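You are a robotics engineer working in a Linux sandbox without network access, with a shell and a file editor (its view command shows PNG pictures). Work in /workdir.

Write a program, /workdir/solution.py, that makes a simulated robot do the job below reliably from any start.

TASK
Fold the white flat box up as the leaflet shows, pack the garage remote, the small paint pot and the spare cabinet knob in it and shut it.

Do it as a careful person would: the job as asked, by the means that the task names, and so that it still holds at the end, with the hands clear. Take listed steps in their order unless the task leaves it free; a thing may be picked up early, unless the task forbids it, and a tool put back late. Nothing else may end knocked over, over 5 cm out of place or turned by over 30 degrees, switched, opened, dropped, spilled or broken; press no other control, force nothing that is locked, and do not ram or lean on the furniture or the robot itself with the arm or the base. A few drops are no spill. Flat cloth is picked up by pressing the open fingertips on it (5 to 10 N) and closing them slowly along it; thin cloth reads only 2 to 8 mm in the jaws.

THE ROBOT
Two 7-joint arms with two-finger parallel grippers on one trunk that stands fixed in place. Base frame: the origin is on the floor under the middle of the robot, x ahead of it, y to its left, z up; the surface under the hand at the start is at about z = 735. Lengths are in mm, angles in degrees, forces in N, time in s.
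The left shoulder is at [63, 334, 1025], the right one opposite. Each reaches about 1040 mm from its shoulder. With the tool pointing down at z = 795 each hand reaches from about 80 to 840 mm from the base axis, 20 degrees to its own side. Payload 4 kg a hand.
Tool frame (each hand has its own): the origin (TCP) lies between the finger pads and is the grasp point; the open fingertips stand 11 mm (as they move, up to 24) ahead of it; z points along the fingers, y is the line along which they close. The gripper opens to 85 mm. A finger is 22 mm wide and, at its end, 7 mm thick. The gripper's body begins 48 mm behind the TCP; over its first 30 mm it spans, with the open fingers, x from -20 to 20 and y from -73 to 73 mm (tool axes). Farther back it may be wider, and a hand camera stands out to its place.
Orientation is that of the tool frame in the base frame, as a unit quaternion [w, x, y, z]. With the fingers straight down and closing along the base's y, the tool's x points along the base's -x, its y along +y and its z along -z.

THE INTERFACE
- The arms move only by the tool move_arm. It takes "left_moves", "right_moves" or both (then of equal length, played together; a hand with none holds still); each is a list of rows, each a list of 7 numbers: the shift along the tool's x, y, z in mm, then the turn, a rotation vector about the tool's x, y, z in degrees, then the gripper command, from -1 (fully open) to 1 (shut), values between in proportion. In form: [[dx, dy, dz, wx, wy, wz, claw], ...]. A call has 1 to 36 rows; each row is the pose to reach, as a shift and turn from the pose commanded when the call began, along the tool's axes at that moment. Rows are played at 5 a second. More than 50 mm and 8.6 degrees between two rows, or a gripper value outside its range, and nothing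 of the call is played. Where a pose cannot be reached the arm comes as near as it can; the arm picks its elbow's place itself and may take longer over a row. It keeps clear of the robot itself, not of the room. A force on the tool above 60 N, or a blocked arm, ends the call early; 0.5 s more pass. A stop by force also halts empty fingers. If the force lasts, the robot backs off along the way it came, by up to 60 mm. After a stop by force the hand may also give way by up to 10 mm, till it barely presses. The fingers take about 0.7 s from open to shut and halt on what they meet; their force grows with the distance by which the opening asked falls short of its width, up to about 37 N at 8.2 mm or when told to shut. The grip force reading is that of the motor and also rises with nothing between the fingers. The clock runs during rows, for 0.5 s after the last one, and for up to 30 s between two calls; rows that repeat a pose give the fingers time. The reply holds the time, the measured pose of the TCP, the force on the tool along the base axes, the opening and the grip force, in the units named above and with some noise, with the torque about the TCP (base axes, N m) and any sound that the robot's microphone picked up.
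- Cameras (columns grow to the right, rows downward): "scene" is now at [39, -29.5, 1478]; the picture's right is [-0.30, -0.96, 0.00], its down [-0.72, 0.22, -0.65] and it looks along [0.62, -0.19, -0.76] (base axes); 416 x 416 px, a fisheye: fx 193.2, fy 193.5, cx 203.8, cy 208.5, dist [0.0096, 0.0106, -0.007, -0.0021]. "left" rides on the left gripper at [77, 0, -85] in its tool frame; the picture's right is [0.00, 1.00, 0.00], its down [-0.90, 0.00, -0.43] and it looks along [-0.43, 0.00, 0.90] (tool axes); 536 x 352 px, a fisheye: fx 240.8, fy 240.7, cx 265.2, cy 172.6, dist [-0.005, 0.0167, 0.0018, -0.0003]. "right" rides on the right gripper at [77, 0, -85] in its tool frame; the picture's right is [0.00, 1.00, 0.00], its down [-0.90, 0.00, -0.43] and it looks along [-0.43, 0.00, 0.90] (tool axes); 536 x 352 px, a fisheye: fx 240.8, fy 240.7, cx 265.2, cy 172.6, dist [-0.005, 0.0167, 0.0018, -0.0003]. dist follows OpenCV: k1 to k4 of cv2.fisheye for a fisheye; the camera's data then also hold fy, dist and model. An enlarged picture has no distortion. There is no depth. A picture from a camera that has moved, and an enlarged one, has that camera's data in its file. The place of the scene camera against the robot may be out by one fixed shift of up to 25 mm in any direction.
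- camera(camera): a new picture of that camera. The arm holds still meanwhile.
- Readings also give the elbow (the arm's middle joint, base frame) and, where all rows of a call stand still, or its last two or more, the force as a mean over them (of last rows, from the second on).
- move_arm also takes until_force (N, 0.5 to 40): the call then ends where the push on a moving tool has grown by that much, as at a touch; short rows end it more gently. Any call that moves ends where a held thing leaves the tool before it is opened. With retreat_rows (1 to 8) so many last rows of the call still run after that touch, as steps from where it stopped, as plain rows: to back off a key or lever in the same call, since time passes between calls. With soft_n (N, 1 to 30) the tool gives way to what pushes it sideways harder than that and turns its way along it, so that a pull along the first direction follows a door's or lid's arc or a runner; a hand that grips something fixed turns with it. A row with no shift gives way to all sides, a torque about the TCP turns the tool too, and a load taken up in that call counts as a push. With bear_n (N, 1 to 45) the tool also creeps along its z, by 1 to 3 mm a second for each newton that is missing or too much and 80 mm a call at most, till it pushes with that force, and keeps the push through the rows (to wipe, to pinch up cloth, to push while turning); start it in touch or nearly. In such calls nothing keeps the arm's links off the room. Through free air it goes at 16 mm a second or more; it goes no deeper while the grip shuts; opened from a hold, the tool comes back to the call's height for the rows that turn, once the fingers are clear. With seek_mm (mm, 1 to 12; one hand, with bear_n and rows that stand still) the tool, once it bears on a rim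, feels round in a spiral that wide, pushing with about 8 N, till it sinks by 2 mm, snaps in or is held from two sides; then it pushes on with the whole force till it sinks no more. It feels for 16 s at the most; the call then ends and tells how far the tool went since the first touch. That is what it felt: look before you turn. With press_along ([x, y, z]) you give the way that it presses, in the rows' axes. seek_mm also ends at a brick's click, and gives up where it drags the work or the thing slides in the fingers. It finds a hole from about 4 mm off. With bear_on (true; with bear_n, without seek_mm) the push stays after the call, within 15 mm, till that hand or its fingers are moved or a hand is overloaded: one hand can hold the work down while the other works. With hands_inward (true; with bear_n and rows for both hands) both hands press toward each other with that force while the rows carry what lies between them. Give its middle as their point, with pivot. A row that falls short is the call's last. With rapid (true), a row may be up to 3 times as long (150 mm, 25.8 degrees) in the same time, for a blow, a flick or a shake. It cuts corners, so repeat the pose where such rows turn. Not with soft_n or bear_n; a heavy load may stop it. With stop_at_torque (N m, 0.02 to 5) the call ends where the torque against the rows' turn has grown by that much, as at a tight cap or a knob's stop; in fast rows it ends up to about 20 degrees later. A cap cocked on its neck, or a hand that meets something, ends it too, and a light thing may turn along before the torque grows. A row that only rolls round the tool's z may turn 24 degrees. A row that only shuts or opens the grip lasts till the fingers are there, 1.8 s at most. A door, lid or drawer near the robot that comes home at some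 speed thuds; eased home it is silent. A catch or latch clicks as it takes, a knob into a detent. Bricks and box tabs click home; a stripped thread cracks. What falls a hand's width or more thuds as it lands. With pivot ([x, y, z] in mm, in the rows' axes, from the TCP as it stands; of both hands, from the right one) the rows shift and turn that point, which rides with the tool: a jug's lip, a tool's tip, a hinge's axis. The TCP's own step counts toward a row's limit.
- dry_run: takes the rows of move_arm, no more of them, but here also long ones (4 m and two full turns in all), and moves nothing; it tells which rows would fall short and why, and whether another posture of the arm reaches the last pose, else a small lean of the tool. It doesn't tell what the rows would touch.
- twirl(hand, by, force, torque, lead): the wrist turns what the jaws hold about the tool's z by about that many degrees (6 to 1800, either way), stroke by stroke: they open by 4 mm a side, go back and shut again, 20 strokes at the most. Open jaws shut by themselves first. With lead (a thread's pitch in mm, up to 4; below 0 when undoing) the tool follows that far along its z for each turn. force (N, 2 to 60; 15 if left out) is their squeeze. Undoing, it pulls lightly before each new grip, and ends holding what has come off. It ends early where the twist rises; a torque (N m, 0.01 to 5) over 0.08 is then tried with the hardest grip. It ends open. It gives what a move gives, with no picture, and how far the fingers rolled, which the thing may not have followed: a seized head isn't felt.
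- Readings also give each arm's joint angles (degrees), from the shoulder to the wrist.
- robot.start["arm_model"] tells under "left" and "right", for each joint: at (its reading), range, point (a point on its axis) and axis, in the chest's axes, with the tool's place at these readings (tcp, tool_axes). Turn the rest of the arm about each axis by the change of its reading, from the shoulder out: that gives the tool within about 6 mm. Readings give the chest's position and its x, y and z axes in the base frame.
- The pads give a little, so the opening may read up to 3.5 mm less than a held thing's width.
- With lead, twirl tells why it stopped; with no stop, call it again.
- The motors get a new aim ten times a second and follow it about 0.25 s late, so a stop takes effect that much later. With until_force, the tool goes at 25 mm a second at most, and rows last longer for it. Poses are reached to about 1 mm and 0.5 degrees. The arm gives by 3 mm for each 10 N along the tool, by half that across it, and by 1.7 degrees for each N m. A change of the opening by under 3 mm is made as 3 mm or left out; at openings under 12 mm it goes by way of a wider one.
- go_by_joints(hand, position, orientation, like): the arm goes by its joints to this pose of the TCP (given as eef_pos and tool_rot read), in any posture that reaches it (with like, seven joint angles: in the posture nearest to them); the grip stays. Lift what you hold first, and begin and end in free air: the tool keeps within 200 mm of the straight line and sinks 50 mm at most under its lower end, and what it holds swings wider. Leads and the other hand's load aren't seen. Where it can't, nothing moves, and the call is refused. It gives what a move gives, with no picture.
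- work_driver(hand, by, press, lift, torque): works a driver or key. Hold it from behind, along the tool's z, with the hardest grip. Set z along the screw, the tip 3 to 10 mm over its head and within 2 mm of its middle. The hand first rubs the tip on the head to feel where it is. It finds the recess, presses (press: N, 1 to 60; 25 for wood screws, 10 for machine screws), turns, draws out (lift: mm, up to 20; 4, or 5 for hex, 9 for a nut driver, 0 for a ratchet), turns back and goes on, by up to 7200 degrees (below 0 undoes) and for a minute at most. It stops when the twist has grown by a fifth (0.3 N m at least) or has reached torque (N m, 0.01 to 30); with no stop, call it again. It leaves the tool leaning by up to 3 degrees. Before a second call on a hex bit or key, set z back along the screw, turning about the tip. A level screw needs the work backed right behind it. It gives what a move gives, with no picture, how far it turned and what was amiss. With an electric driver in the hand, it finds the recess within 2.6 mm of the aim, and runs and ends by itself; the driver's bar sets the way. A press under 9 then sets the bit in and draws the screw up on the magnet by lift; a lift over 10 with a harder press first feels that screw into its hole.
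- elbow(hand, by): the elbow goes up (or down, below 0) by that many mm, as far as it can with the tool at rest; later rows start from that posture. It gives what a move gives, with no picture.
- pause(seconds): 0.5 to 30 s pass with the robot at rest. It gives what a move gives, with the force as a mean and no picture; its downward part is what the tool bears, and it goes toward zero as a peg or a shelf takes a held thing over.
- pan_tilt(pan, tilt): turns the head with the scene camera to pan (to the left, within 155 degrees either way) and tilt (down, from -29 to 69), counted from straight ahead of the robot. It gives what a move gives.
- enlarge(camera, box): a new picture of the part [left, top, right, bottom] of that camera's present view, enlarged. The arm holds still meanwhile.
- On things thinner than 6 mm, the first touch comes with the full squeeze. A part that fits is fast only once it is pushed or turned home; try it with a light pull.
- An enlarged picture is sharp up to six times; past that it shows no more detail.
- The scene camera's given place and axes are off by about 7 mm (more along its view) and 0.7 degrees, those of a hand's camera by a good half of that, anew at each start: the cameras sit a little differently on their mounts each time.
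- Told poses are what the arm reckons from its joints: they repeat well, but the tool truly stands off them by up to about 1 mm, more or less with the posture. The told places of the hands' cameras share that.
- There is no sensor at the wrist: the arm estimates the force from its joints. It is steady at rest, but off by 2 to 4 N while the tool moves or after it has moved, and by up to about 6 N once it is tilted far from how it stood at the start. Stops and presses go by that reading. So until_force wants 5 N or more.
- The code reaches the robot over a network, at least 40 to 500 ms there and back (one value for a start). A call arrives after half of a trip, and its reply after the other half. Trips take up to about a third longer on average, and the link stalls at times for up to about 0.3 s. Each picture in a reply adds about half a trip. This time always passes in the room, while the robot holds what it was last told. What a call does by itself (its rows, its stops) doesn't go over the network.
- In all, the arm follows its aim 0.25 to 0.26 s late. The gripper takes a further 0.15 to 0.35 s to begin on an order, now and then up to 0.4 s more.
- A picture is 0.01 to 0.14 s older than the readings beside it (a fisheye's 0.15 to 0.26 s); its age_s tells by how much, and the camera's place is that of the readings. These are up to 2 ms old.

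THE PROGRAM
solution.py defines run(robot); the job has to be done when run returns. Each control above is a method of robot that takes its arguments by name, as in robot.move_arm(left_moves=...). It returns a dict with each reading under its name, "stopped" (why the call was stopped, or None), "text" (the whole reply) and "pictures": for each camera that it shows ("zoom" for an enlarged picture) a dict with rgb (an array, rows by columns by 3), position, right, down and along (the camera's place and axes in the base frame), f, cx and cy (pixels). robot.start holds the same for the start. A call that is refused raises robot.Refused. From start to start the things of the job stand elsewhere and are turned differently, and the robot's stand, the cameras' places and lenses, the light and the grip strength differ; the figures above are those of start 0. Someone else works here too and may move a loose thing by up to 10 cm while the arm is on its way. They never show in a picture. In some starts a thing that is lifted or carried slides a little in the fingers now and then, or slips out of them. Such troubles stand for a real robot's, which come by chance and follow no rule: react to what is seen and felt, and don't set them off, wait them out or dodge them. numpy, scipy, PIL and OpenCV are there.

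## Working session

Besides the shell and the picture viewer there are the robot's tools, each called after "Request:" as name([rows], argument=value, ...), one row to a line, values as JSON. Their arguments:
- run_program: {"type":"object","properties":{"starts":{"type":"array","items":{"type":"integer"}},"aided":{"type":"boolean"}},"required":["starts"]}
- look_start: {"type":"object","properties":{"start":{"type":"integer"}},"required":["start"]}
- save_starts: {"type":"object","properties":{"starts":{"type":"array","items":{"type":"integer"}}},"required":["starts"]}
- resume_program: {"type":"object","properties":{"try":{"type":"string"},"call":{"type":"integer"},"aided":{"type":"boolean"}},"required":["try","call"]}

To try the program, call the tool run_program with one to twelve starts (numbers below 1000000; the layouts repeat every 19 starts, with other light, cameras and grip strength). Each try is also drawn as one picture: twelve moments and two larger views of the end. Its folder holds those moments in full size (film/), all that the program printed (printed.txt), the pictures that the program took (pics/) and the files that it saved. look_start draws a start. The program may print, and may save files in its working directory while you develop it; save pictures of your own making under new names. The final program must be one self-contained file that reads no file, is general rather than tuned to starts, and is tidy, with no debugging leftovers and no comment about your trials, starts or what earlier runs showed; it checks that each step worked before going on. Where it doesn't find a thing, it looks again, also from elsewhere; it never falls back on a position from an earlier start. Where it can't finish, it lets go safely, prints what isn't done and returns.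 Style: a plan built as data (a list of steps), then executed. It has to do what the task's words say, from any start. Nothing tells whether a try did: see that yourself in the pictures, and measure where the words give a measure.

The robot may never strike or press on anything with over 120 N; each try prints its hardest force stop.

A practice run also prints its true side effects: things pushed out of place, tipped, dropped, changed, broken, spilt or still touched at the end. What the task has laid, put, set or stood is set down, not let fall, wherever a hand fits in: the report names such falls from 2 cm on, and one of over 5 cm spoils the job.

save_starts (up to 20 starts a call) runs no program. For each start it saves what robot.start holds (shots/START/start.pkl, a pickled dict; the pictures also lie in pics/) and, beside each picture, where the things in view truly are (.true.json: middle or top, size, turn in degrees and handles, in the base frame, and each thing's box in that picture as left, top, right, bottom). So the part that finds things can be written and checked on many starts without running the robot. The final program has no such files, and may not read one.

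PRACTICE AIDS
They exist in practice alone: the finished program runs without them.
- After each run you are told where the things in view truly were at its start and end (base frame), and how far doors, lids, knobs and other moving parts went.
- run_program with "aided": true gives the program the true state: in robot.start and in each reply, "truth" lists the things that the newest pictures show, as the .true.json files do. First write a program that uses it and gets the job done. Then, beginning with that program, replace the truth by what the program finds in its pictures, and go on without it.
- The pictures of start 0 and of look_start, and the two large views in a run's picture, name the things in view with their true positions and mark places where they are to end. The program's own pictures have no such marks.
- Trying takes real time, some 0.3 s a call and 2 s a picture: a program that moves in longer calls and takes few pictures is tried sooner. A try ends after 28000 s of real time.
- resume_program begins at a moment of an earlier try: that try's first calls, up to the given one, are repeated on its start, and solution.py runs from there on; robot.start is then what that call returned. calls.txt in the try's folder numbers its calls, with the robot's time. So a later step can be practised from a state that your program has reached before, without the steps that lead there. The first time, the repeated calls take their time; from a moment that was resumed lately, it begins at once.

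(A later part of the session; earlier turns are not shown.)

```bash
cd /workdir; ls; wc -l src/*; cat build.sh
```

```text
arm.py
build.sh
cl.sh
d1.py
dev.py
dv.py
e1.py
e10.py
e11.py
e12.py
e13.py
e14.py
e15.py
e2.py
e3.py
e4.py
e5.py
e6.py
e7.py
e8.py
e9.py
items.py
keypts.json
last.sh
lay.py
lib.py
mk.sh
mont.py
pics
runs
shots
sl.py
sl.sh
solution.py
src
start0
t1.py
t2.py
t3.py
t4.py
t5.py
t6.py
t7.py
t8.py
t9.py
true_poses.npy
v
  125 src/a_base.py
  124 src/b_model.py
  276 src/c_vision.py
  176 src/d_arms.py
  168 src/e_job.py
  223 src/f_things.py
  402 src/g_fold.py
   69 src/h_plan.py
  102 src/z_dev.py
 1665 total
#!/bin/bash
# ./build.sh            -> final program
# ./build.sh dev [LAST=n] [TRUE=1] [FROM=rundir:step] [TRIES=n]
cd /workdir
cat src/[a-h]_*.py > solution.py
if [ "$1" = dev ]; then shift; cat src/z_dev.py >> solution.py
python3 - "$@" <<'P'
import sys,glob,base64,zlib,pickle
o=dict(a.split('=',1) for a in sys.argv[1:]); res=None
if 'FROM' in o:
    sts=[]
    for e in o['FROM'].split(','):
        d,k=e.split(':'); d=sorted(glob.glob(f'runs/{d}*'),key=len)[0]; st=pickle.load(open(f'{d}/state{k}.pkl','rb')); ov=st[1]['ov']
        if ov: ov['rgb']=ov['rgb']//32*32
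        if 't' not in st[1]:
            import re; t=re.findall(rf"(?:@{st[1]['n']} t=|END {st[1]['n']} )([0-9.]+)",open(f'{d}/log.txt').read()); st[1]['t']=float(t[-1])
        sts.append(st); print('resume',d[5:],'call',st[1]['n'])
    res=base64.b64encode(zlib.compress(pickle.dumps(sts),9)).decode()
open('solution.py','a').write(f"LAST={o.get('LAST')}\nTRUE_ANGLES={o.get('TRUE',0)}\nKEEP={o.get('KEEP',1)}\nTRIES={o.get('TRIES','TRIES')}\nRESUME={res!r}\nPRE={o.get('PRE')!r}\nPOST={o.get('POST')!r}\n")
P
fi
python3 -m pyflakes solution.py 2>/dev/null | head; python3 -c "import ast;ast.parse(open('solution.py').read())"; wc -l solution.py
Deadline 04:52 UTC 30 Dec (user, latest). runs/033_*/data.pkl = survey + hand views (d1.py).
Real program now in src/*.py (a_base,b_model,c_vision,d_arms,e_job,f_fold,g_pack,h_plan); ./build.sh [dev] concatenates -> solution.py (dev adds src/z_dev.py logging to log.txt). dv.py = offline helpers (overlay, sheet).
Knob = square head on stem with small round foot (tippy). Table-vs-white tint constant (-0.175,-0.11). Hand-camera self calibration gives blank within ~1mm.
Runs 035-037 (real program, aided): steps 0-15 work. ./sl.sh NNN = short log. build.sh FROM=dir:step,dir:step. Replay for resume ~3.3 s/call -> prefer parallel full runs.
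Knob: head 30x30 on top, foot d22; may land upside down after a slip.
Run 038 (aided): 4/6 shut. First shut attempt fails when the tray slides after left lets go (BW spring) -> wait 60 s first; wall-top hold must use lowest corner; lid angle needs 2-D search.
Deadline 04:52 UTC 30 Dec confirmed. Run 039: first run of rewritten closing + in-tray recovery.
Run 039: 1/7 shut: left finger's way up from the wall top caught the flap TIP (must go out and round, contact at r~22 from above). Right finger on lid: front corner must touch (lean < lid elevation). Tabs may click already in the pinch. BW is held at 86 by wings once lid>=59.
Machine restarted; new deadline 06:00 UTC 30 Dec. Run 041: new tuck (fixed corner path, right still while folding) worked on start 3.
Empty tray tips up ~19deg while the lid is pressed flat (keeps BW crease); with things in it BW flattens to 0 -> never lay lid flat after packing.
```

```bash
cd /workdir; cat src/a_base.py src/b_model.py
```

```text
"""Fold a flat mailer box with two arms, pack three things in it and shut it.

Lengths are in mm, angles in degrees, forces in N.  The box frame has its
origin under the middle of the floor, X away from the robot, Y toward the front
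wall (the robot's left) and Z up.
"""
import re
from collections import namedtuple

import cv2
import numpy as np
from scipy.ndimage import map_coordinates
from scipy.optimize import least_squares
from scipy.spatial.transform import Rotation

X, Y, Z = np.eye(3)
TABLE = 735.0
HANDS = ("left", "right")
SHOULDER = {"left": np.array([63.0, 334.0]), "right": np.array([63.0, -334.0])}


class Trouble(Exception):
    """A move or a look did not come out as it had to."""


# ------------------------------------------------------------------ geometry

def vec(*values):
    return np.array(values, float)


def unit(v):
    return v / np.maximum(np.linalg.norm(v, axis=-1, keepdims=True), 1e-9)


def dots(a, b):
    return np.sum(a * b, axis=-1)


def sind(angle):
    return np.sin(np.radians(angle))


def cosd(angle):
    return np.cos(np.radians(angle))


def wrap(angle, period=360):
    return (angle + period / 2) % period - period / 2


def heading(v):
    return np.degrees(np.arctan2(v[1], v[0]))


def toward(azimuth):
    return vec(cosd(azimuth), sind(azimuth), 0)


def rot(axis, angle):
    return Rotation.from_rotvec(axis * angle, degrees=True).as_matrix()


def down(camera, lean=0, lean_to=0):
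    """Tool axes with the fingers down, the hand's camera toward one azimuth
    and the wrist leaning toward another."""
    x = toward(camera)
    return rot(toward(lean_to + 90), lean) @ np.c_[x, np.cross(-Z, x), -Z]


def finger_reach(gap):
    """How far the fingertips stand ahead of the TCP at this opening."""
    return np.sqrt(57.5 ** 2 - (gap / 2 - 5.5) ** 2) - 33


def tip_drop(axes, gap):
    """How far the fingertips' lowest corner lies under their middle."""
    return 11 * abs(axes[2, 0]) + (gap / 2 + 6.5) * abs(axes[2, 1])


class Pose(namedtuple("Pose", "p axes gap")):
    """TCP position, tool axes (columns) and finger opening."""

    def shifted(self, by):
        return self._replace(p=self.p + by)

    def opened(self, gap):
        return self._replace(gap=gap)

    def tip(self, at=(0, 0, 0)):
        return self.p + self.axes @ (at + Z * finger_reach(self.gap))

    def turn_to(self, other):
        return Rotation.from_matrix(self.axes.T @ other.axes).as_rotvec(degrees=True)

    def part_way(self, other, t):
        return Pose(self.p + (other.p - self.p) * t, self.axes @ rot(self.turn_to(other), t),
                    self.gap + (other.gap - self.gap) * t)


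class Frame:
    """A place and a turn on the table."""

    def __init__(self, x, y, turn):
        self.place = vec(x, y, turn)
        self.origin = vec(x, y, TABLE)
        self.turn = turn
        self.axes = rot(Z, turn)

    def point(self, local):
        return self.origin + np.asarray(local, float) @ self.axes.T

    def local(self, point):
        return (point - self.origin) @ self.axes

    def child(self, x, y, turn):
        return Frame(*self.point([x, y, 0])[:2], self.turn + turn)

    def pose(self, local, axes, gap=0, at=(0, 0, 0)):
        """The pose that puts the fingertips' middle, or the point `at` from
        it in tool axes, at this local point."""
        axes = self.axes @ axes
        return Pose(self.point(local) - axes @ (at + Z * finger_reach(gap)), axes, gap)


# ------------------------------------------------------------------- the box

CARD = 2.8
SIDE_HINGE, SIDE_HEIGHT, EAR_HINGE = 86.4, 53.6, 88.2
WALL_HINGE, WALL_HEIGHT, WALL_TOP, INNER_HEIGHT = 91.6, 53.0, 6.9, 51.2
LID_LENGTH, FLAP_LENGTH, WING_HINGE, WING_HEIGHT = 172.9, 46.0, 82.0, 46.5
LID_HINGE = WALL_HINGE + WALL_HEIGHT
FLAP_HINGE = LID_HINGE + LID_LENGTH
ENDS = {"near": -1, "far": 1}

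# A convex panel of the flat blank: its parent, the way it lies from their
# hinge (which runs through its first corner), its corners, its cut edges.
Panel = namedtuple("Panel", "parent outward corners cuts")


def make_panels():
    def strip(parent, y0, y1, half0, half1, cuts):
        corners = [(-half0, y0), (-half1, y1), (half1, y1), (half0, y0)]
        return Panel(parent, Y * np.sign(y1 - y0), np.array(corners), cuts)

    top = LID_HINGE + WALL_TOP
    panels = {
        "floor": strip(None, -WALL_HINGE, WALL_HINGE, SIDE_HINGE, SIDE_HINGE, ()),
        "front wall": strip("floor", WALL_HINGE, LID_HINGE, 87.8, 87.8, (0, 2)),
        "wall top": strip("front wall", LID_HINGE, top, 86, 86, ()),
        "inner wall": strip("wall top", top, top + INNER_HEIGHT, 84.5, 81.5, (0, 1, 2)),
        "back wall": strip("floor", -WALL_HINGE, -LID_HINGE, 87.8, 87.8, (0, 2)),
        "lid": strip("back wall", -LID_HINGE, -FLAP_HINGE, WING_HINGE, WING_HINGE, ()),
        "flap": strip("lid", -FLAP_HINGE, -FLAP_HINGE - FLAP_LENGTH, 78.5, 66, (0, 1, 2)),
    }
    side = [(SIDE_HINGE, -EAR_HINGE), (140, -EAR_HINGE), (140, EAR_HINGE), (SIDE_HINGE, EAR_HINGE)]
    ear = [(89, EAR_HINGE), (89, 148.5), (128, 148.5), (138.3, 130), (138.3, EAR_HINGE)]
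    wing = [(WING_HINGE, -149), (101, -158), (116, -176), (128, -202), (128, -295), (WING_HINGE, -312)]
    for end, sx in ENDS.items():
        panels[f"{end} side"] = Panel("floor", sx * X, side * vec(sx, 1), (1,))
        panels[f"{end} wing"] = Panel("lid", sx * X, wing * vec(sx, 1), (0, 1, 2, 3, 4))
        for wall, sy in (("front", 1), ("back", -1)):
            panels[f"{end} {wall} ear"] = Panel(f"{end} side", sy * Y, ear * vec(sx, sy), (1, 2, 3))
    return panels


def edge_normals(corners):
    along = unit(np.roll(corners, -1, axis=0) - corners)
    normals = np.c_[along[:, 1], -along[:, 0]]
    return normals * np.sign(dots(normals, corners - corners.mean(axis=0)))[:, None]


def edge_samples(panel, spacing=5):
    """Points along a panel's edges, their outward directions, and which lie on a cut."""
    points, outward, cut = [], [], []
    ends = np.roll(panel.corners, -1, axis=0)
    for i, (a, b, normal) in enumerate(zip(panel.corners, ends, edge_normals(panel.corners))):
        length = np.linalg.norm(b - a)
        for s in np.arange(4, length - 3, spacing):
            points.append([*(a + (b - a) * s / length), CARD / 2])
            outward.append([*normal, 0])
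            cut.append(i in panel.cuts)
    return np.array(points), np.array(outward), np.array(cut)


PANELS = make_panels()
NORMALS = {name: edge_normals(panel.corners) for name, panel in PANELS.items()}
SAMPLES = {name: edge_samples(panel) for name, panel in PANELS.items()}


def family(name):
    """A panel and all that hang on it."""
    names = [name]
    for other, panel in PANELS.items():
        if panel.parent in names:
            names.append(other)
    return names


LID_PARTS = family("back wall")
TRAY_PARTS = [name for name in PANELS if name not in LID_PARTS]
SHUT = {"back wall": 88, "lid": 93, "flap": 88, "near wing": 90, "far wing": 90}


class Box:
    """Where the box lies and how far each of its creases is folded."""

    def __init__(self, frame, angles):
        self.frame = frame
        self.angles = {name: angles.get(name, 0.0) for name in PANELS}
        self.placed = {"floor": (frame.axes, frame.origin)}
        for name, panel in PANELS.items():
            if panel.parent:
                axes, origin = self.placed[panel.parent]
                hinge = vec(*panel.corners[0], CARD / 2)
                fold = rot(np.cross(panel.outward, Z), self.angles[name])
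                self.placed[name] = axes @ fold, origin + axes @ (hinge - fold @ hinge)

    def moved(self, frame):
        return Box(frame, self.angles)

    def folded(self, angles):
        return Box(self.frame, {**self.angles, **angles})

    def on(self, name, flat):
        """Where points of a panel, given as in the flat blank, now are."""
        axes, origin = self.placed[name]
        return origin + np.asarray(flat, float) @ axes.T

    def outlines(self):
        return [self.on(name, np.c_[panel.corners, np.full(len(panel.corners), CARD / 2)])
                for name, panel in PANELS.items()]

    def first_card(self, eye, points, skip=None):
        """How far beyond each point (below 0: before it) the sight line first meets card."""
        reach = np.linalg.norm(points - eye, axis=1)
        rays = (points - eye) / reach[:, None]
        first = np.full(len(points), np.inf)
        for name, (axes, origin) in self.placed.items():
            if name != skip:
                start, way = (eye - origin) @ axes, rays @ axes
                t = (CARD / 2 - start[2]) / np.where(np.abs(way[:, 2]) < 1e-9, 1e-9, way[:, 2])
                hit = start[:2] + t[:, None] * way[:, :2]
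                limits = dots(NORMALS[name], PANELS[name].corners) + 0.7
                inside = np.all(hit @ NORMALS[name].T < limits, axis=1) & (t > 0)
                first = np.where(inside, np.minimum(first, t - reach), first)
        return first
```

```bash
cd /workdir; cat src/c_vision.py
```

```text
# -------------------------------------------------------------------- seeing

TABLE_TINT = vec(-0.175, -0.11)  # log red/green and blue/green of the table, less those of white
HAND_DOUBT = (4, 4, 9, 0.4, 0.4, 0.4)  # how far a camera may be off its told place and axes
MOUNT_DOUBT = {"scene": (15, 15, 20, 0.7, 0.7, 0.7), "left": HAND_DOUBT, "right": HAND_DOUBT}


class View:
    """A picture, its camera, and what its colours tell apart."""

    def __init__(self, camera, picture, mounts):
        self.camera, self.picture, self.mounts = camera, picture, mounts
        rgb = picture["rgb"].astype(np.float32)
        soft = np.log(cv2.GaussianBlur(rgb, (0, 0), 0.8) + 6)
        tint = soft[..., ::2] - soft[..., 1:2]
        lit = tint[::3, ::3][soft[::3, ::3, 1] > 3.6]
        green = -lit.sum(axis=1)
        low, high = np.percentile(green, [85, 97])
        table = np.median(lit[(green >= low) & (green <= high)], axis=0)
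        for _ in range(3):
            table = np.median(lit[np.linalg.norm(lit - table, axis=1) < 0.1], axis=0)
        self.foreign = np.linalg.norm(tint - table, axis=2) / np.linalg.norm(TABLE_TINT)
        self.foreign[soft[..., 1] < 3.2] = 1
        level = np.median(rgb[..., 1][self.foreign < 0.5])
        red, blue = np.moveaxis(rgb[..., ::2] / np.exp(table - TABLE_TINT) / level, 2, 0)
        self.light = np.minimum(red, blue)
        self.brown = red - blue
        self.contrast = cv2.morphologyEx(soft, cv2.MORPH_GRADIENT, np.ones((3, 3))).max(axis=2)

    def place(self, mount=None):
        """The camera's position and axes, allowing for how it sits on its mount."""
        mount = self.mounts[self.camera] if mount is None else mount
        told = np.c_[self.picture["right"], self.picture["down"], self.picture["along"]]
        return self.picture["position"] + told @ mount[:3], told @ rot(mount[3:6], 1)

    def pixels(self, points, mount=None):
        eye, axes = self.place(mount)
        x, y, z = np.moveaxis((points - eye) @ axes, -1, 0)
        lens = self.picture
        if lens.get("model") == "fisheye":
            radius = np.hypot(x, y) + 1e-9
            angle = np.minimum(np.arctan2(radius, z), 1.5)
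            scale = angle * np.polyval([*lens["dist"][::-1], 1], angle ** 2) / radius
        else:
            scale = 1 / np.maximum(z, 1e-6)
        return np.stack([lens["cx"] + lens["f"] * x * scale,
                         lens["cy"] + lens.get("fy", lens["f"]) * y * scale], axis=-1)

    def read(self, layer, pixels):
        """A layer's values at these pixels; NaN outside the picture."""
        return map_coordinates(layer, [pixels[..., 1], pixels[..., 0]], order=1, cval=np.nan)


class Grid:
    """Square cells over a part of the table; rows run along x, columns along y."""

    def __init__(self, low, high, cell):
        self.low, self.cell = vec(*low), cell
        self.xy = np.stack(np.meshgrid(np.arange(low[0], high[0], cell), np.arange(low[1], high[1], cell),
                                       indexing="ij"), axis=-1).astype(float)
        self.shape = self.xy.shape[:2]

    def index(self, xy):
        return (np.asarray(xy)[..., :2] - self.low) / self.cell

    def sample(self, views, layer, height=0):
        """A layer of the pictures, laid out at this height over the table."""
        points = np.dstack([self.xy, np.full(self.shape, TABLE + height)])
        result = np.full(self.shape, np.nan, np.float32)
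        for view in views:
            result = np.where(np.isnan(result), view.read(getattr(view, layer), view.pixels(points)), result)
        return result

    def fill(self, outlines):
        mask = np.zeros(self.shape, np.uint8)
        for outline in outlines:
            corners = np.round(self.index(outline)[:, ::-1] * 16).astype(np.int32)
            cv2.fillConvexPoly(mask, cv2.convexHull(corners), 1, shift=4)
        return mask

    def distance(self, mask):
        """Distance of each cell from the nearest one in the mask."""
        return np.minimum(cv2.distanceTransform((mask == 0).astype(np.uint8), cv2.DIST_L2, 5), 1e4) * self.cell

    def at(self, values, xy):
        return map_coordinates(values, np.moveaxis(self.index(np.atleast_2d(xy)), -1, 0), order=1)


def shadow(points, eye, height=0):
    """Where sight lines through the points meet a level plane."""
    return eye + (points - eye) * ((TABLE + height - eye[2]) / (points[:, 2:] - eye[2]))


def search_box(views, box, reach, turns):
    """The box moved and turned to where its silhouette best fits the pictures."""
    centre, size, cell = box.frame.origin[:2], 440, 4
    whole = Grid(centre - size - reach, centre + size + reach, cell)
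    part = Grid(centre - size, centre + size, cell)
    foreign, light = whole.sample(views, "foreign", CARD), whole.sample(views, "light", CARD)
    table = (foreign < 0.5).astype(np.float32)
    card = ((foreign > 0.5) & (light > 1)).astype(np.float32)
    eye, best = views[0].place()[0], (-np.inf, None)
    for turn in turns:
        trial = box.moved(box.frame.child(0, 0, turn))
        inside = part.fill(shadow(outline, eye, CARD) for outline in trial.outlines())
        ring = ((part.distance(inside) < 16) & (inside == 0)).astype(np.float32)
        rim = ((part.distance(1 - inside) < 24) & (inside == 1)).astype(np.float32)
        score = (cv2.matchTemplate(table, ring / ring.sum() - inside / np.float32(inside.sum()), cv2.TM_CCORR)
                 + cv2.matchTemplate(card - table, rim / rim.sum(), cv2.TM_CCORR))
        if score.max() > best[0]:
            shift = np.array(np.unravel_index(score.argmax(), score.shape)) * cell - reach
            best = score.max(), Frame(*(centre + shift), trial.frame.turn)
    return box.moved(best[1])


# Points on the box that a view should show: the panel, the point as in the flat blank,
# its pixel, the direction across the edge there, mm per pixel, and whether it is the
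# middle of a brown cut (else a white rim against the table).
Marks = namedtuple("Marks", "panel flat pixel across scale brown")


def expected_marks(view, box, names, cuts_only=False):
    eye, found = view.place()[0], []
    for name in names:
        flat, outward, cut = SAMPLES[name]
        axes = box.placed[name][0]
        sight = unit(box.on(name, flat) - eye) @ axes
        side = unit(np.cross(sight, np.cross(Z, outward)))
        side *= np.sign(dots(side, outward))[:, None]
        brown = cut & (dots(sight, outward) < -0.62)
        rim = np.where(cut[:, None], -np.sign(sight[:, 2:]) * Z, side) * CARD / 2
        flat = flat + np.where(brown[:, None], 0, rim)
        points, side = box.on(name, flat), side @ axes.T
        shown = box.first_card(eye, points, name) > -2.5
        clear = np.isinf(box.first_card(eye, points + 4 * side, name)) & (np.abs(sight[:, 2]) > 0.15)
        pixel = view.pixels(points)
        keep = shown & (brown | clear) & (cut | (not cuts_only)) & ~np.isnan(view.read(view.light, pixel))
        pixel = pixel[keep]
        along = view.pixels(points[keep] + np.cross(Z, outward[keep]) @ axes.T) - pixel
        across = unit(along[:, ::-1] * [1, -1])
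        step = dots(view.pixels(points[keep] + side[keep]) - pixel, across)
        found.append((np.full(keep.sum(), name, object), flat[keep], pixel, across * np.sign(step)[:, None],
                      1 / np.maximum(np.abs(step), 1e-3), brown[keep]))
    return Marks(*map(np.concatenate, zip(*found)))


def mark_strength(view, marks, offsets):
    """How clearly (1: well enough) each mark shows at these offsets in pixels across its edge."""
    def profile(layer, shift):
        at = marks.pixel[:, None] + marks.across[:, None] * (offsets + shift)[..., None]
        along = (marks.across[:, ::-1] * [1, -1])[:, None] * (1.4 / marks.scale)[:, None, None]
        return sum(view.read(layer, at + k * along) for k in (-1, 0, 1)) / 3

    beside = (2 + CARD / marks.scale)[:, None]
    step = (profile(view.light, -0.8) - profile(view.light, 0.8)) / 0.2
    step *= (profile(view.foreign, beside) < 0.5) & (profile(view.foreign, -2.5) > 0.6)
    line = profile(view.brown, 0) - np.maximum(profile(view.brown, -beside), profile(view.brown, beside))
    return np.nan_to_num(np.where(marks.brown[:, None], line / 0.12, step))


def find_marks(view, box, names, reach):
    """The marks that show within reach of where they should, at their true pixels."""
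    marks = expected_marks(view, box, names)
    offsets = np.arange(-40, 40.1, 0.5)
    offsets = offsets[np.abs(offsets) <= reach / np.percentile(marks.scale, 10) + 1.5]
    strength = mark_strength(view, marks, offsets[None])
    near = np.abs(offsets) <= reach / marks.scale[:, None] + 1
    peak = np.clip((strength * near).argmax(axis=1), 1, len(offsets) - 2)
    before, top, after = (strength[np.arange(len(peak)), peak + k] for k in (-1, 0, 1))
    good = (top > 1) & (top >= before) & (top >= after) & (before > 0) & (after > 0)
    offset = offsets[peak] + 0.25 * (after - before) / np.maximum(2 * top - before - after, 1e-6)
    marks = marks._replace(pixel=marks.pixel + marks.across * offset[:, None])
    return Marks(*(column[good] for column in marks)), len(good)


def fit_box(views, box, reaches, names=PANELS, hinges=(), cameras=()):
    """Fit the box's place, some of its creases and some cameras' mounts to the pictures.
    Returns the box and the share of the expected marks that agree with it."""
    mounts = views[0].mounts
    doubt = np.concatenate([MOUNT_DOUBT[camera] for camera in cameras] + [[]])
    start = np.r_[box.frame.place, [box.angles[name] for name in hinges]]
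    loose = np.r_[100, 100, 30, np.full(len(hinges), 8)]

    def unpack(values):
        trial = Box(Frame(*values[:3]), {**box.angles, **dict(zip(hinges, values[3:]))})
        return trial, dict(zip(cameras, values[len(start):].reshape(-1, 6)))

    def misses(values):
        trial, trial_mounts = unpack(values)
        result = []
        for view, (marks, _) in zip(views, found):
            points = np.zeros_like(marks.flat)
            for name in set(marks.panel):
                points[marks.panel == name] = trial.on(name, marks.flat[marks.panel == name])
            result.append(dots(view.pixels(points, trial_mounts.get(view.camera)) - marks.pixel, marks.across))
        return np.concatenate(result)

    def cost(values):
        miss = misses(values)
        return np.r_[miss / (1 + (miss / soft) ** 2) ** 0.4,
                     (values[:len(start)] - start) / loose, values[len(start):] / doubt]

    values = np.concatenate([start] + [mounts[camera] for camera in cameras])
    for reach in reaches:
        found = [find_marks(view, box, names, reach) for view in views]
        soft = max(0.7, reach / 4)
        values = least_squares(cost, values, max_nfev=15).x
        box, fitted = unpack(values)
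        mounts.update(fitted)
    return box, np.sum(np.abs(misses(values)) < 1.5) / max(1, sum(count for _, count in found))


def evidence(views, box, names, cuts_only):
    """For each mark on these panels, how well (0 to 1) it shows where the box has it."""
    strengths = [mark_strength(view, expected_marks(view, box, names, cuts_only), vec(-0.7, 0, 0.7)[None])
                 for view in views]
    return np.clip(np.concatenate(strengths).mean(axis=1) - 0.3, 0, 1)


def measure_crease(views, box, name):
    """The box with one crease at the angle where the cut edges beyond it show best."""
    trials = [box.folded({name: angle}) for angle in range(-30 * ("ear" in name), 166, 2)]
    scores = [evidence(views, trial, family(name), True).sum() for trial in trials]
    if max(scores) < 2:
        raise Trouble(f"the {name} is not seen")
    return trials[int(np.argmax(scores))]


def measure_lid(views, box, unknown):
    """The box with its back wall and lid at the angles whose silhouette, then whose edges, fit best.
    `unknown` tells for points on the table whether something else may hide it there."""
    centre, eye = box.frame.origin[:2], views[0].place()[0]
    grid = Grid(centre - (250, 450), centre + (400, 250), 3)
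    votes = np.sign(np.nan_to_num(grid.sample(views, "foreign") - 0.5))
    votes[(votes > 0) & unknown(grid.xy)] = 0

    def cover(trial):
        return np.sum(votes * grid.fill(shadow(outline, eye) for outline in trial.outlines()))

    trials = [max((box.folded({"back wall": back, "lid": lid}) for lid in range(-4, 172 - back, 3) if lid < 90),
                  key=cover) for back in range(2, 95, 6)]
    trials = [fit_box(views, trial, (9, 5, 2), hinges=("back wall", "lid"))[0]
              for trial in sorted(trials, key=cover)[-5:]]
    return max(trials + [box.folded(SHUT)], key=lambda trial: cover(trial) / 6 + np.sum(evidence(views, trial, PANELS, False) - 0.3))


Blob = namedtuple("Blob", "xy across width length area dark blue")


def off_the_card(view, grid, height):
    """The cells that sharp outlines set off from the plain card around them."""
    plain = (grid.sample([view], "contrast", height) < 0.13).astype(np.uint8)
    _, labels, stats, _ = cv2.connectedComponentsWithStats(plain, connectivity=4)
    card = (plain > 0) & (stats[:, cv2.CC_STAT_AREA][labels] * grid.cell ** 2 > 2500)
    return grid.distance(grid.distance(card) > 10) < 9


def find_blobs(views, grid, mask, height):
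    """The separate patches of a mask, with the direction of their short side and their colours."""
    light, brown = grid.sample(views, "light", height), grid.sample(views, "brown", height)
    mask = cv2.morphologyEx(mask.astype(np.uint8), cv2.MORPH_CLOSE, np.ones((3, 3)))
    mask = cv2.morphologyEx(mask, cv2.MORPH_OPEN, np.ones((3, 3)))
    blobs = []
    for contour in cv2.findContours(mask, cv2.RETR_LIST, cv2.CHAIN_APPROX_NONE)[0]:
        area = (cv2.contourArea(contour) + len(contour) / 2) * grid.cell ** 2
        if 400 < area < 6000:
            rim = grid.xy[contour[:, 0, 1], contour[:, 0, 0]].astype(np.float32)
            xy, sides, turn = cv2.minAreaRect(rim)
            inside = grid.fill([rim]) > 0
            if mask[inside].mean() > 0.6:
                blobs.append(Blob(vec(*xy), turn + 90 * (sides[0] > sides[1]), min(sides) + grid.cell,
                                  max(sides) + grid.cell, area, np.mean(light[inside] < 0.8),
                                  np.mean(brown[inside] < -0.4)))
    return blobs
```

```bash
cd /workdir; cat src/d_arms.py src/e_job.py
```

```text
# ------------------------------------------------------------------ the arms

HOME = {"left": Pose(vec(380, 460, 1060), down(0), 46), "right": Pose(vec(380, -460, 1060), down(0), 46)}
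HOME_POSTURE = [0, 15, 0, 100, 0, 65, 0]
WRIST = 309  # from the TCP back to the wrist's bend
GIVE = vec(0.6, 0.6, 0.47)  # how far an arm gives under a newton


def wrist_offset(hand, pose):
    return pose.p - WRIST * pose.axes[:, 2] - vec(*SHOULDER[hand], 1025)


def out_of_reach(hand, pose):
    """By how much the wrist is too near to its shoulder, or too far from it."""
    distance = np.linalg.norm(wrist_offset(hand, pose))
    return max(0, 275 - distance, distance - 695)


def within_reach(hand, pose):
    """The pose, leaning about its fingertips as little as the reach allows."""
    outward = heading(pose.p[:2] - SHOULDER[hand])
    leaning = []
    for lean in sorted(range(-40, 41, 4), key=abs):
        axes = rot(toward(outward + 90), lean) @ pose.axes
        leaning.append(Pose(pose.tip() - axes[:, 2] * finger_reach(pose.gap), axes, pose.gap))
    return min(leaning, key=lambda option: out_of_reach(hand, option))


def lean_and_roll(axes):
    pivot = unit(np.cross(-Z, axes[:, 2]))
    lean = pivot * np.degrees(np.arccos(np.clip(-axes[2, 2], -1, 1)))
    return lean, heading(rot(lean, -1) @ axes[:, 0])


class Arms:
    """The robot's calls, with moves given as poses in the base frame."""

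    def __init__(self, robot):
        self.robot = robot
        self.reading = robot.start
        self.aim = {hand: self.pose(hand) for hand in HANDS}
        self.clicks = 0

    def call(self, name, **arguments):
        try:
            reply = getattr(self.robot, name)(**arguments)
        except self.robot.Refused as refusal:
            raise Trouble(f"{name} was refused: {refusal}") from None
        if "left_eef_pos" in reply:
            self.reading = reply
        self.clicks += "".join(re.findall(r"heard:.*", reply["text"])).count("click")
        return reply

    def pose(self, hand):
        w, x, y, z = self.reading[f"{hand}_tool_rot"]
        return Pose(vec(*self.reading[f"{hand}_eef_pos"]), Rotation.from_quat([x, y, z, w]).as_matrix(),
                    float(np.clip(self.reading[f"{hand}_finger_gap"], 0, 85)))

    def force(self, hand):
        return vec(*self.reading[f"{hand}_contact_force"])

    def aim_here(self, hand):
        self.aim[hand] = self.pose(hand).opened(self.aim[hand].gap)

    def wait(self, seconds):
        for part in np.diff([*range(0, seconds, 30), seconds]):
            self.call("pause", seconds=float(part))

    def row(self, hand, pose):
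        aim = self.aim[hand]
        claw = np.clip(1 - pose.gap / 42.5, -1, 1)
        return [float(v) for v in (*(pose.p - aim.p) @ aim.axes, *aim.turn_to(pose), claw)]

    def fill_in(self, ways, mm):
        """The ways of the hands, cut into rows that are played together."""
        rows, last = [], {hand: self.aim[hand] for hand in ways}
        for i in range(max(map(len, ways.values()))):
            goal = {hand: way[min(i, len(way) - 1)] for hand, way in ways.items()}
            count = int(np.ceil(max(max(np.linalg.norm(goal[hand].p - pose.p) / mm,
                                        np.linalg.norm(pose.turn_to(goal[hand])) / 8, 0.5)
                                    for hand, pose in last.items()) - 1e-6))
            rows += [{hand: last[hand].part_way(goal[hand], (k + 1) / count) for hand in ways}
                     for k in range(count)]
            last = goal
        return rows

    def move(self, ways, mm=40, **options):
        """Move hands through their lists of poses, by at most `mm` a row.
        Returns whether a touch that was asked for ended the move."""
        rows = self.fill_in(ways, mm)
        while rows:
            count = 1
            while count < min(36, len(rows)) and all(np.linalg.norm(self.aim[hand].turn_to(pose)) < 160
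                                                     for hand, pose in rows[count].items()):
                count += 1
            reply = self.call("move_arm", **options, **{
                f"{hand}_moves": [self.row(hand, row[hand]) for row in rows[:count]] for hand in ways})
            self.aim.update(rows[count - 1])
            if reply["stopped"]:
                meant = dict(self.aim)
                for hand in HANDS:
                    self.aim_here(hand)
                if "left the tool" in reply["text"]:
                    done = min(int(re.search(r"row (\d+)", reply["text"]).group(1)), len(rows) - 1)
                    return self.move({hand: [row.get(hand, meant[hand]) for row in rows[done:]]
                                      for hand in HANDS}, mm, **options)
                if "until_force" in options:
                    return True
                raise Trouble(f"the arm was stopped: {reply['stopped']}")
            if "short by" in reply["text"]:
                for hand in ways:
                    if f"{hand} hand out of reach" in reply["text"]:
                        self.aim_here(hand)
                if any(np.linalg.norm(self.aim[hand].p - rows[count - 1][hand].p) > 12 for hand in ways):
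                    raise Trouble("a pose is out of reach")
            rows = rows[count:]
        return False

    def go(self, hand, *poses, mm=40, **options):
        return self.move({hand: poses}, mm, **options)

    def rise(self, hand, by, mm=25):
        self.go(hand, self.aim[hand].shifted(by * Z), mm=mm)

    def roll_between(self, hand, start, goal, joint):
        """The roll from one pose to another that suits the last joint, and that joint's angle after it."""
        swing = wrap(heading(wrist_offset(hand, goal)) - heading(wrist_offset(hand, start)))
        roll = wrap(lean_and_roll(goal.axes)[1] - lean_and_roll(start.axes)[1])
        sense = -1 if hand == "left" else 1
        return min(((roll + k, joint + sense * (roll + k - swing)) for k in (-360, 0, 360)),
                   key=lambda option: abs(option[1]))

    def route(self, hand, goal, over):
        """Up to this height over the table, across, and down to the goal."""
        start = self.aim[hand]
        a, b = (pose.shifted(Z * max(0, TABLE + over - pose.p[2])) for pose in (start, goal))
        (lean0, roll0), (lean1, _) = lean_and_roll(start.axes), lean_and_roll(goal.axes)
        roll, _ = self.roll_between(hand, start, goal, self.reading[f"{hand}_joint angles"][6])
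        across = [a.part_way(b, t)._replace(axes=rot(lean0 + (lean1 - lean0) * t, 1) @ down(roll0 + roll * t))
                  for t in np.linspace(0, 1, 7)]
        return [within_reach(hand, pose) for pose in across] + [goal]

    def travel(self, goals, over):
        self.move({hand: self.route(hand, goal, over) for hand, goal in goals.items()}, mm=45)

    def park(self, over):
        away = {hand: HOME[hand] for hand in HANDS if np.linalg.norm(self.aim[hand].p - HOME[hand].p) > 5}
        if away:
            self.travel(away, over)

    def settle_posture(self):
        """Give both parked arms the elbow-up posture that all the work starts from."""
        x, y, z, w = map(float, Rotation.from_matrix(down(0)).as_quat())
        for hand in HANDS:
            self.call("go_by_joints", hand=hand, position=HOME[hand].p.tolist(), orientation=[w, x, y, z],
                      like=HOME_POSTURE)
            self.aim_here(hand)

    def press(self, hand, touching, push):
        """From just above a touching pose, press down till the tool feels the force `push`."""
        self.go(hand, touching.shifted(4 * Z), mm=10)
        free = self.force(hand)
        self.go(hand, touching.shifted(-3 * Z), mm=3)
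        for i in range(4):
            missing = push - (self.force(hand) - free)
            if i and np.abs(missing).max() < 2.5:
                break
            self.go(hand, self.aim[hand].shifted(-missing * GIVE), mm=4)
        if abs(self.pose(hand).p[2] - touching.p[2]) > 7:
            raise Trouble("the card is not at the height where it should be")

    def ease_off(self, hand):
        """Take the press off without dragging what lies under the fingers."""
        self.go(hand, self.aim[hand]._replace(p=self.pose(hand).p + 2 * Z), mm=5)


# ------------------------------------------------------- what the robot knows

# A thing to pack: its size, the height at which its silhouette is taken, how high over its base
# the fingertips hold it, its place in the box, and the direction of the jaws there.
Thing = namedtuple("Thing", "width length height middle grip spot jaws")
THINGS = {
    "garage remote": Thing(42, 70, 17, 8, 3, (-30, -24), 90),
    "small paint pot": Thing(48, 48, 26, 20, 8, (44, -8), 90),
    "spare cabinet knob": Thing(30, 30, 25, 21, 10, (-28, 40), 0),
}
MAP = Grid((150, -780), (1020, 820), 3)


def pick_blob(name, blobs):
    """The patch that looks most like this thing, if one does."""
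    thing = THINGS[name]

    def unlike(blob):
        size = sum((excess / (thing.width / 2 if excess > 0 else 7)) ** 2
                   for excess in (blob.width - thing.width - 3, blob.length - thing.length - 3))
        if name == "small paint pot":
            return size + 6 * max(0, 0.35 - blob.blue)
        return size + 8 * blob.blue + (6 * max(0, 0.45 - blob.dark) if name == "garage remote" else 0)

    best = min(blobs, key=unlike, default=None)
    return best if best and unlike(best) < 2.5 else None


class Job:
    """The arms, and all that has been seen and felt so far."""

    def __init__(self, robot):
        self.arms = Arms(robot)
        self.mounts = {camera: np.zeros(6) for camera in MOUNT_DOUBT}
        self.overview = None  # the scene camera's whole picture
        self.box = self.stations = None
        self.latched = self.back_raised = False
        self.table = self.fixtures = None  # masks on MAP
        self.things = {}  # name: Blob, of those that lie on the table
        self.packed = set()
        self.carrying = None

    def view(self, camera):
        return View(camera, self.arms.call("camera", camera=camera)["pictures"][camera], self.mounts)

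    def hand_view(self, hand):
        self.arms.call("pause", seconds=0.5)
        return self.view(hand)

    def zoom(self, point, half):
        u, v = np.clip(self.overview.pixels(point), half, np.array(self.overview.light.shape[::-1]) - half)
        box = [int(u - half), int(v - half), int(u + half), int(v + half)]
        return View("scene", self.arms.call("enlarge", camera="scene", box=box)["pictures"]["zoom"], self.mounts)

    def table_views(self):
        return [self.zoom(vec(480, y, TABLE), 64) for y in (20, 470, -430)]

    def box_views(self, box):
        return [self.zoom(box.on("floor", (0, 30, 0)), 46), self.zoom(box.on("lid", (0, -235, 0)), 46)]

    def headroom(self):
        """A height at which the hands pass over the box."""
        return max(110, np.concatenate(self.box.outlines())[:, 2].max() - TABLE + 55) if self.box else 300

    def travel(self, **goals):
        self.arms.travel(goals, self.headroom())

    def park(self):
        self.arms.park(self.headroom())

    def locate_box(self, views):
        """Follow the box by the panels whose creases are known; search for it if it has moved."""
        names = TRAY_PARTS if self.back_raised else PANELS
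        box, share = fit_box(views, self.box, (9, 4, 2), names)
        if share < 0.45:
            found = search_box(self.table_views(), self.box, 140, range(-36, 37, 4))
            views[:] = self.box_views(found)
            box, share = max((box, share), fit_box(views, found, (12, 6, 3, 2), names), key=lambda fit: fit[1])
            if share < 0.3:
                raise Trouble("the box is not seen where it could be")
        self.box = box

    def look(self, *creases):
        """With the hands out of the way, see where the box is and how these creases stand."""
        self.park()
        views = self.box_views(self.box)
        self.locate_box(views)
        if self.back_raised:
            hidden = (self.fixtures | ~self.table).astype(np.float32)
            self.box = measure_lid(views, self.box, lambda xy: MAP.at(hidden, xy) > 0)
        for name in creases:
            self.box = measure_crease(views, self.box, name)
        if creases:
            self.box, _ = fit_box(views, self.box, (3, 2), hinges=creases)

    def from_box(self, grid, eye, height=0):
        """Distance of each cell from the box's silhouette."""
        return grid.distance(grid.fill(shadow(outline, eye, height) for outline in self.box.outlines()))

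    def survey(self):
        """Map the table, what stands on it, and the things to pack."""
        self.park()
        views = self.table_views()
        eye = views[0].place()[0]
        foreign = MAP.sample(views, "foreign")
        green = cv2.morphologyEx((foreign < 0.5).astype(np.uint8), cv2.MORPH_OPEN, np.ones((5, 5)))
        _, labels, stats, _ = cv2.connectedComponentsWithStats(green)
        large = 1 + np.flatnonzero(stats[1:, cv2.CC_STAT_AREA] > 0.1 * stats[1:, cv2.CC_STAT_AREA].max())
        self.table = MAP.fill([MAP.xy[np.isin(labels, large)]]) > 0
        others = (foreign > 0.5) & (self.from_box(MAP, eye) > 8) & (MAP.distance(~self.table) > 6)
        blobs = find_blobs(views, MAP, others, 0)
        self.things = {}
        for name, thing in THINGS.items():
            blob = None if name in self.packed else pick_blob(name, blobs)
            if blob:
                blobs = [other for other in blobs if other is not blob]
                others &= np.linalg.norm(MAP.xy - blob.xy, axis=2) > blob.length * 0.65 + 4
                self.things[name] = blob._replace(xy=shadow(vec(*blob.xy, TABLE)[None], eye, thing.middle)[0, :2])
        self.fixtures = cv2.morphologyEx(others.astype(np.uint8), cv2.MORPH_OPEN, np.ones((5, 5))) > 0

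    def choose_stations(self):
        """Where the box is to lie for work at its near and far ends: on the table, clear of what stands behind."""
        x, y = MAP.xy[..., 0], MAP.xy[..., 1]
        band = (y > -290) & (y < 230)
        edge = x[self.table & band].min() + 12
        behind = x[self.fixtures & band & (x > edge + 250)].min(initial=1000)
        self.stations = {"near": Frame(max(edge + 100, 440), 70, 0),
                         "far": Frame(max(edge + 100, min(440, behind - 225)), 70, 0)}


def clear_view(job):
    job.arms.call("pan_tilt", pan=5, tilt=56)
    job.park()
    job.arms.settle_posture()
    job.overview = job.view("scene")


def find_blank(job):
    """See the blank from the head and from several hand poses: that tells its true place,
    and how each camera sits on its mount."""
    job.park()
    rough = search_box(job.table_views(), Box(Frame(480, 60, 0), {}), 240, range(-60, 61, 4))
    before, share = fit_box(job.box_views(rough), rough, (12, 6, 3, 2))
    if share < 0.1:
        raise Trouble("the blank is not seen")
    views = []
    for hand, stops in (("left", ((20, 0), (100, 90), (-50, -90))), ("right", ((-180, 0), (-120, 90), (-250, -90)))):
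        for y, camera in stops:
            pose = before.frame.pose((0, y, 140), down(camera - before.frame.turn))
            job.arms.travel({hand: within_reach(hand, pose)}, 150)
            views.append(job.hand_view(hand))
        job.arms.park(150)
    scene = job.box_views(before)
    after, _ = fit_box(scene, before, (12, 6, 3, 2))
    if np.abs(after.frame.place - before.frame.place).max() > 3:
        raise Trouble("the blank was moved meanwhile")
    box, share = fit_box(views, search_box(views[:1], after, 48, (-2, 0, 2)), (14, 7, 3, 2), cameras=HANDS)
    middle = (0, -80, 0)
    job.mounts["scene"][:3] += (box.frame.point(middle) - after.frame.point(middle)) @ scene[0].place()[1]
    box, _ = fit_box(views + scene, box, (6, 4, 2, 2), cameras=tuple(MOUNT_DOUBT))
    if share < 0.35 or fit_box(scene, box, (2,))[1] < 0.6:
        job.mounts.update({camera: np.zeros(6) for camera in MOUNT_DOUBT})
        raise Trouble("the cameras do not agree on the blank")
    job.box = box
    job.survey()
    job.choose_stations()
```

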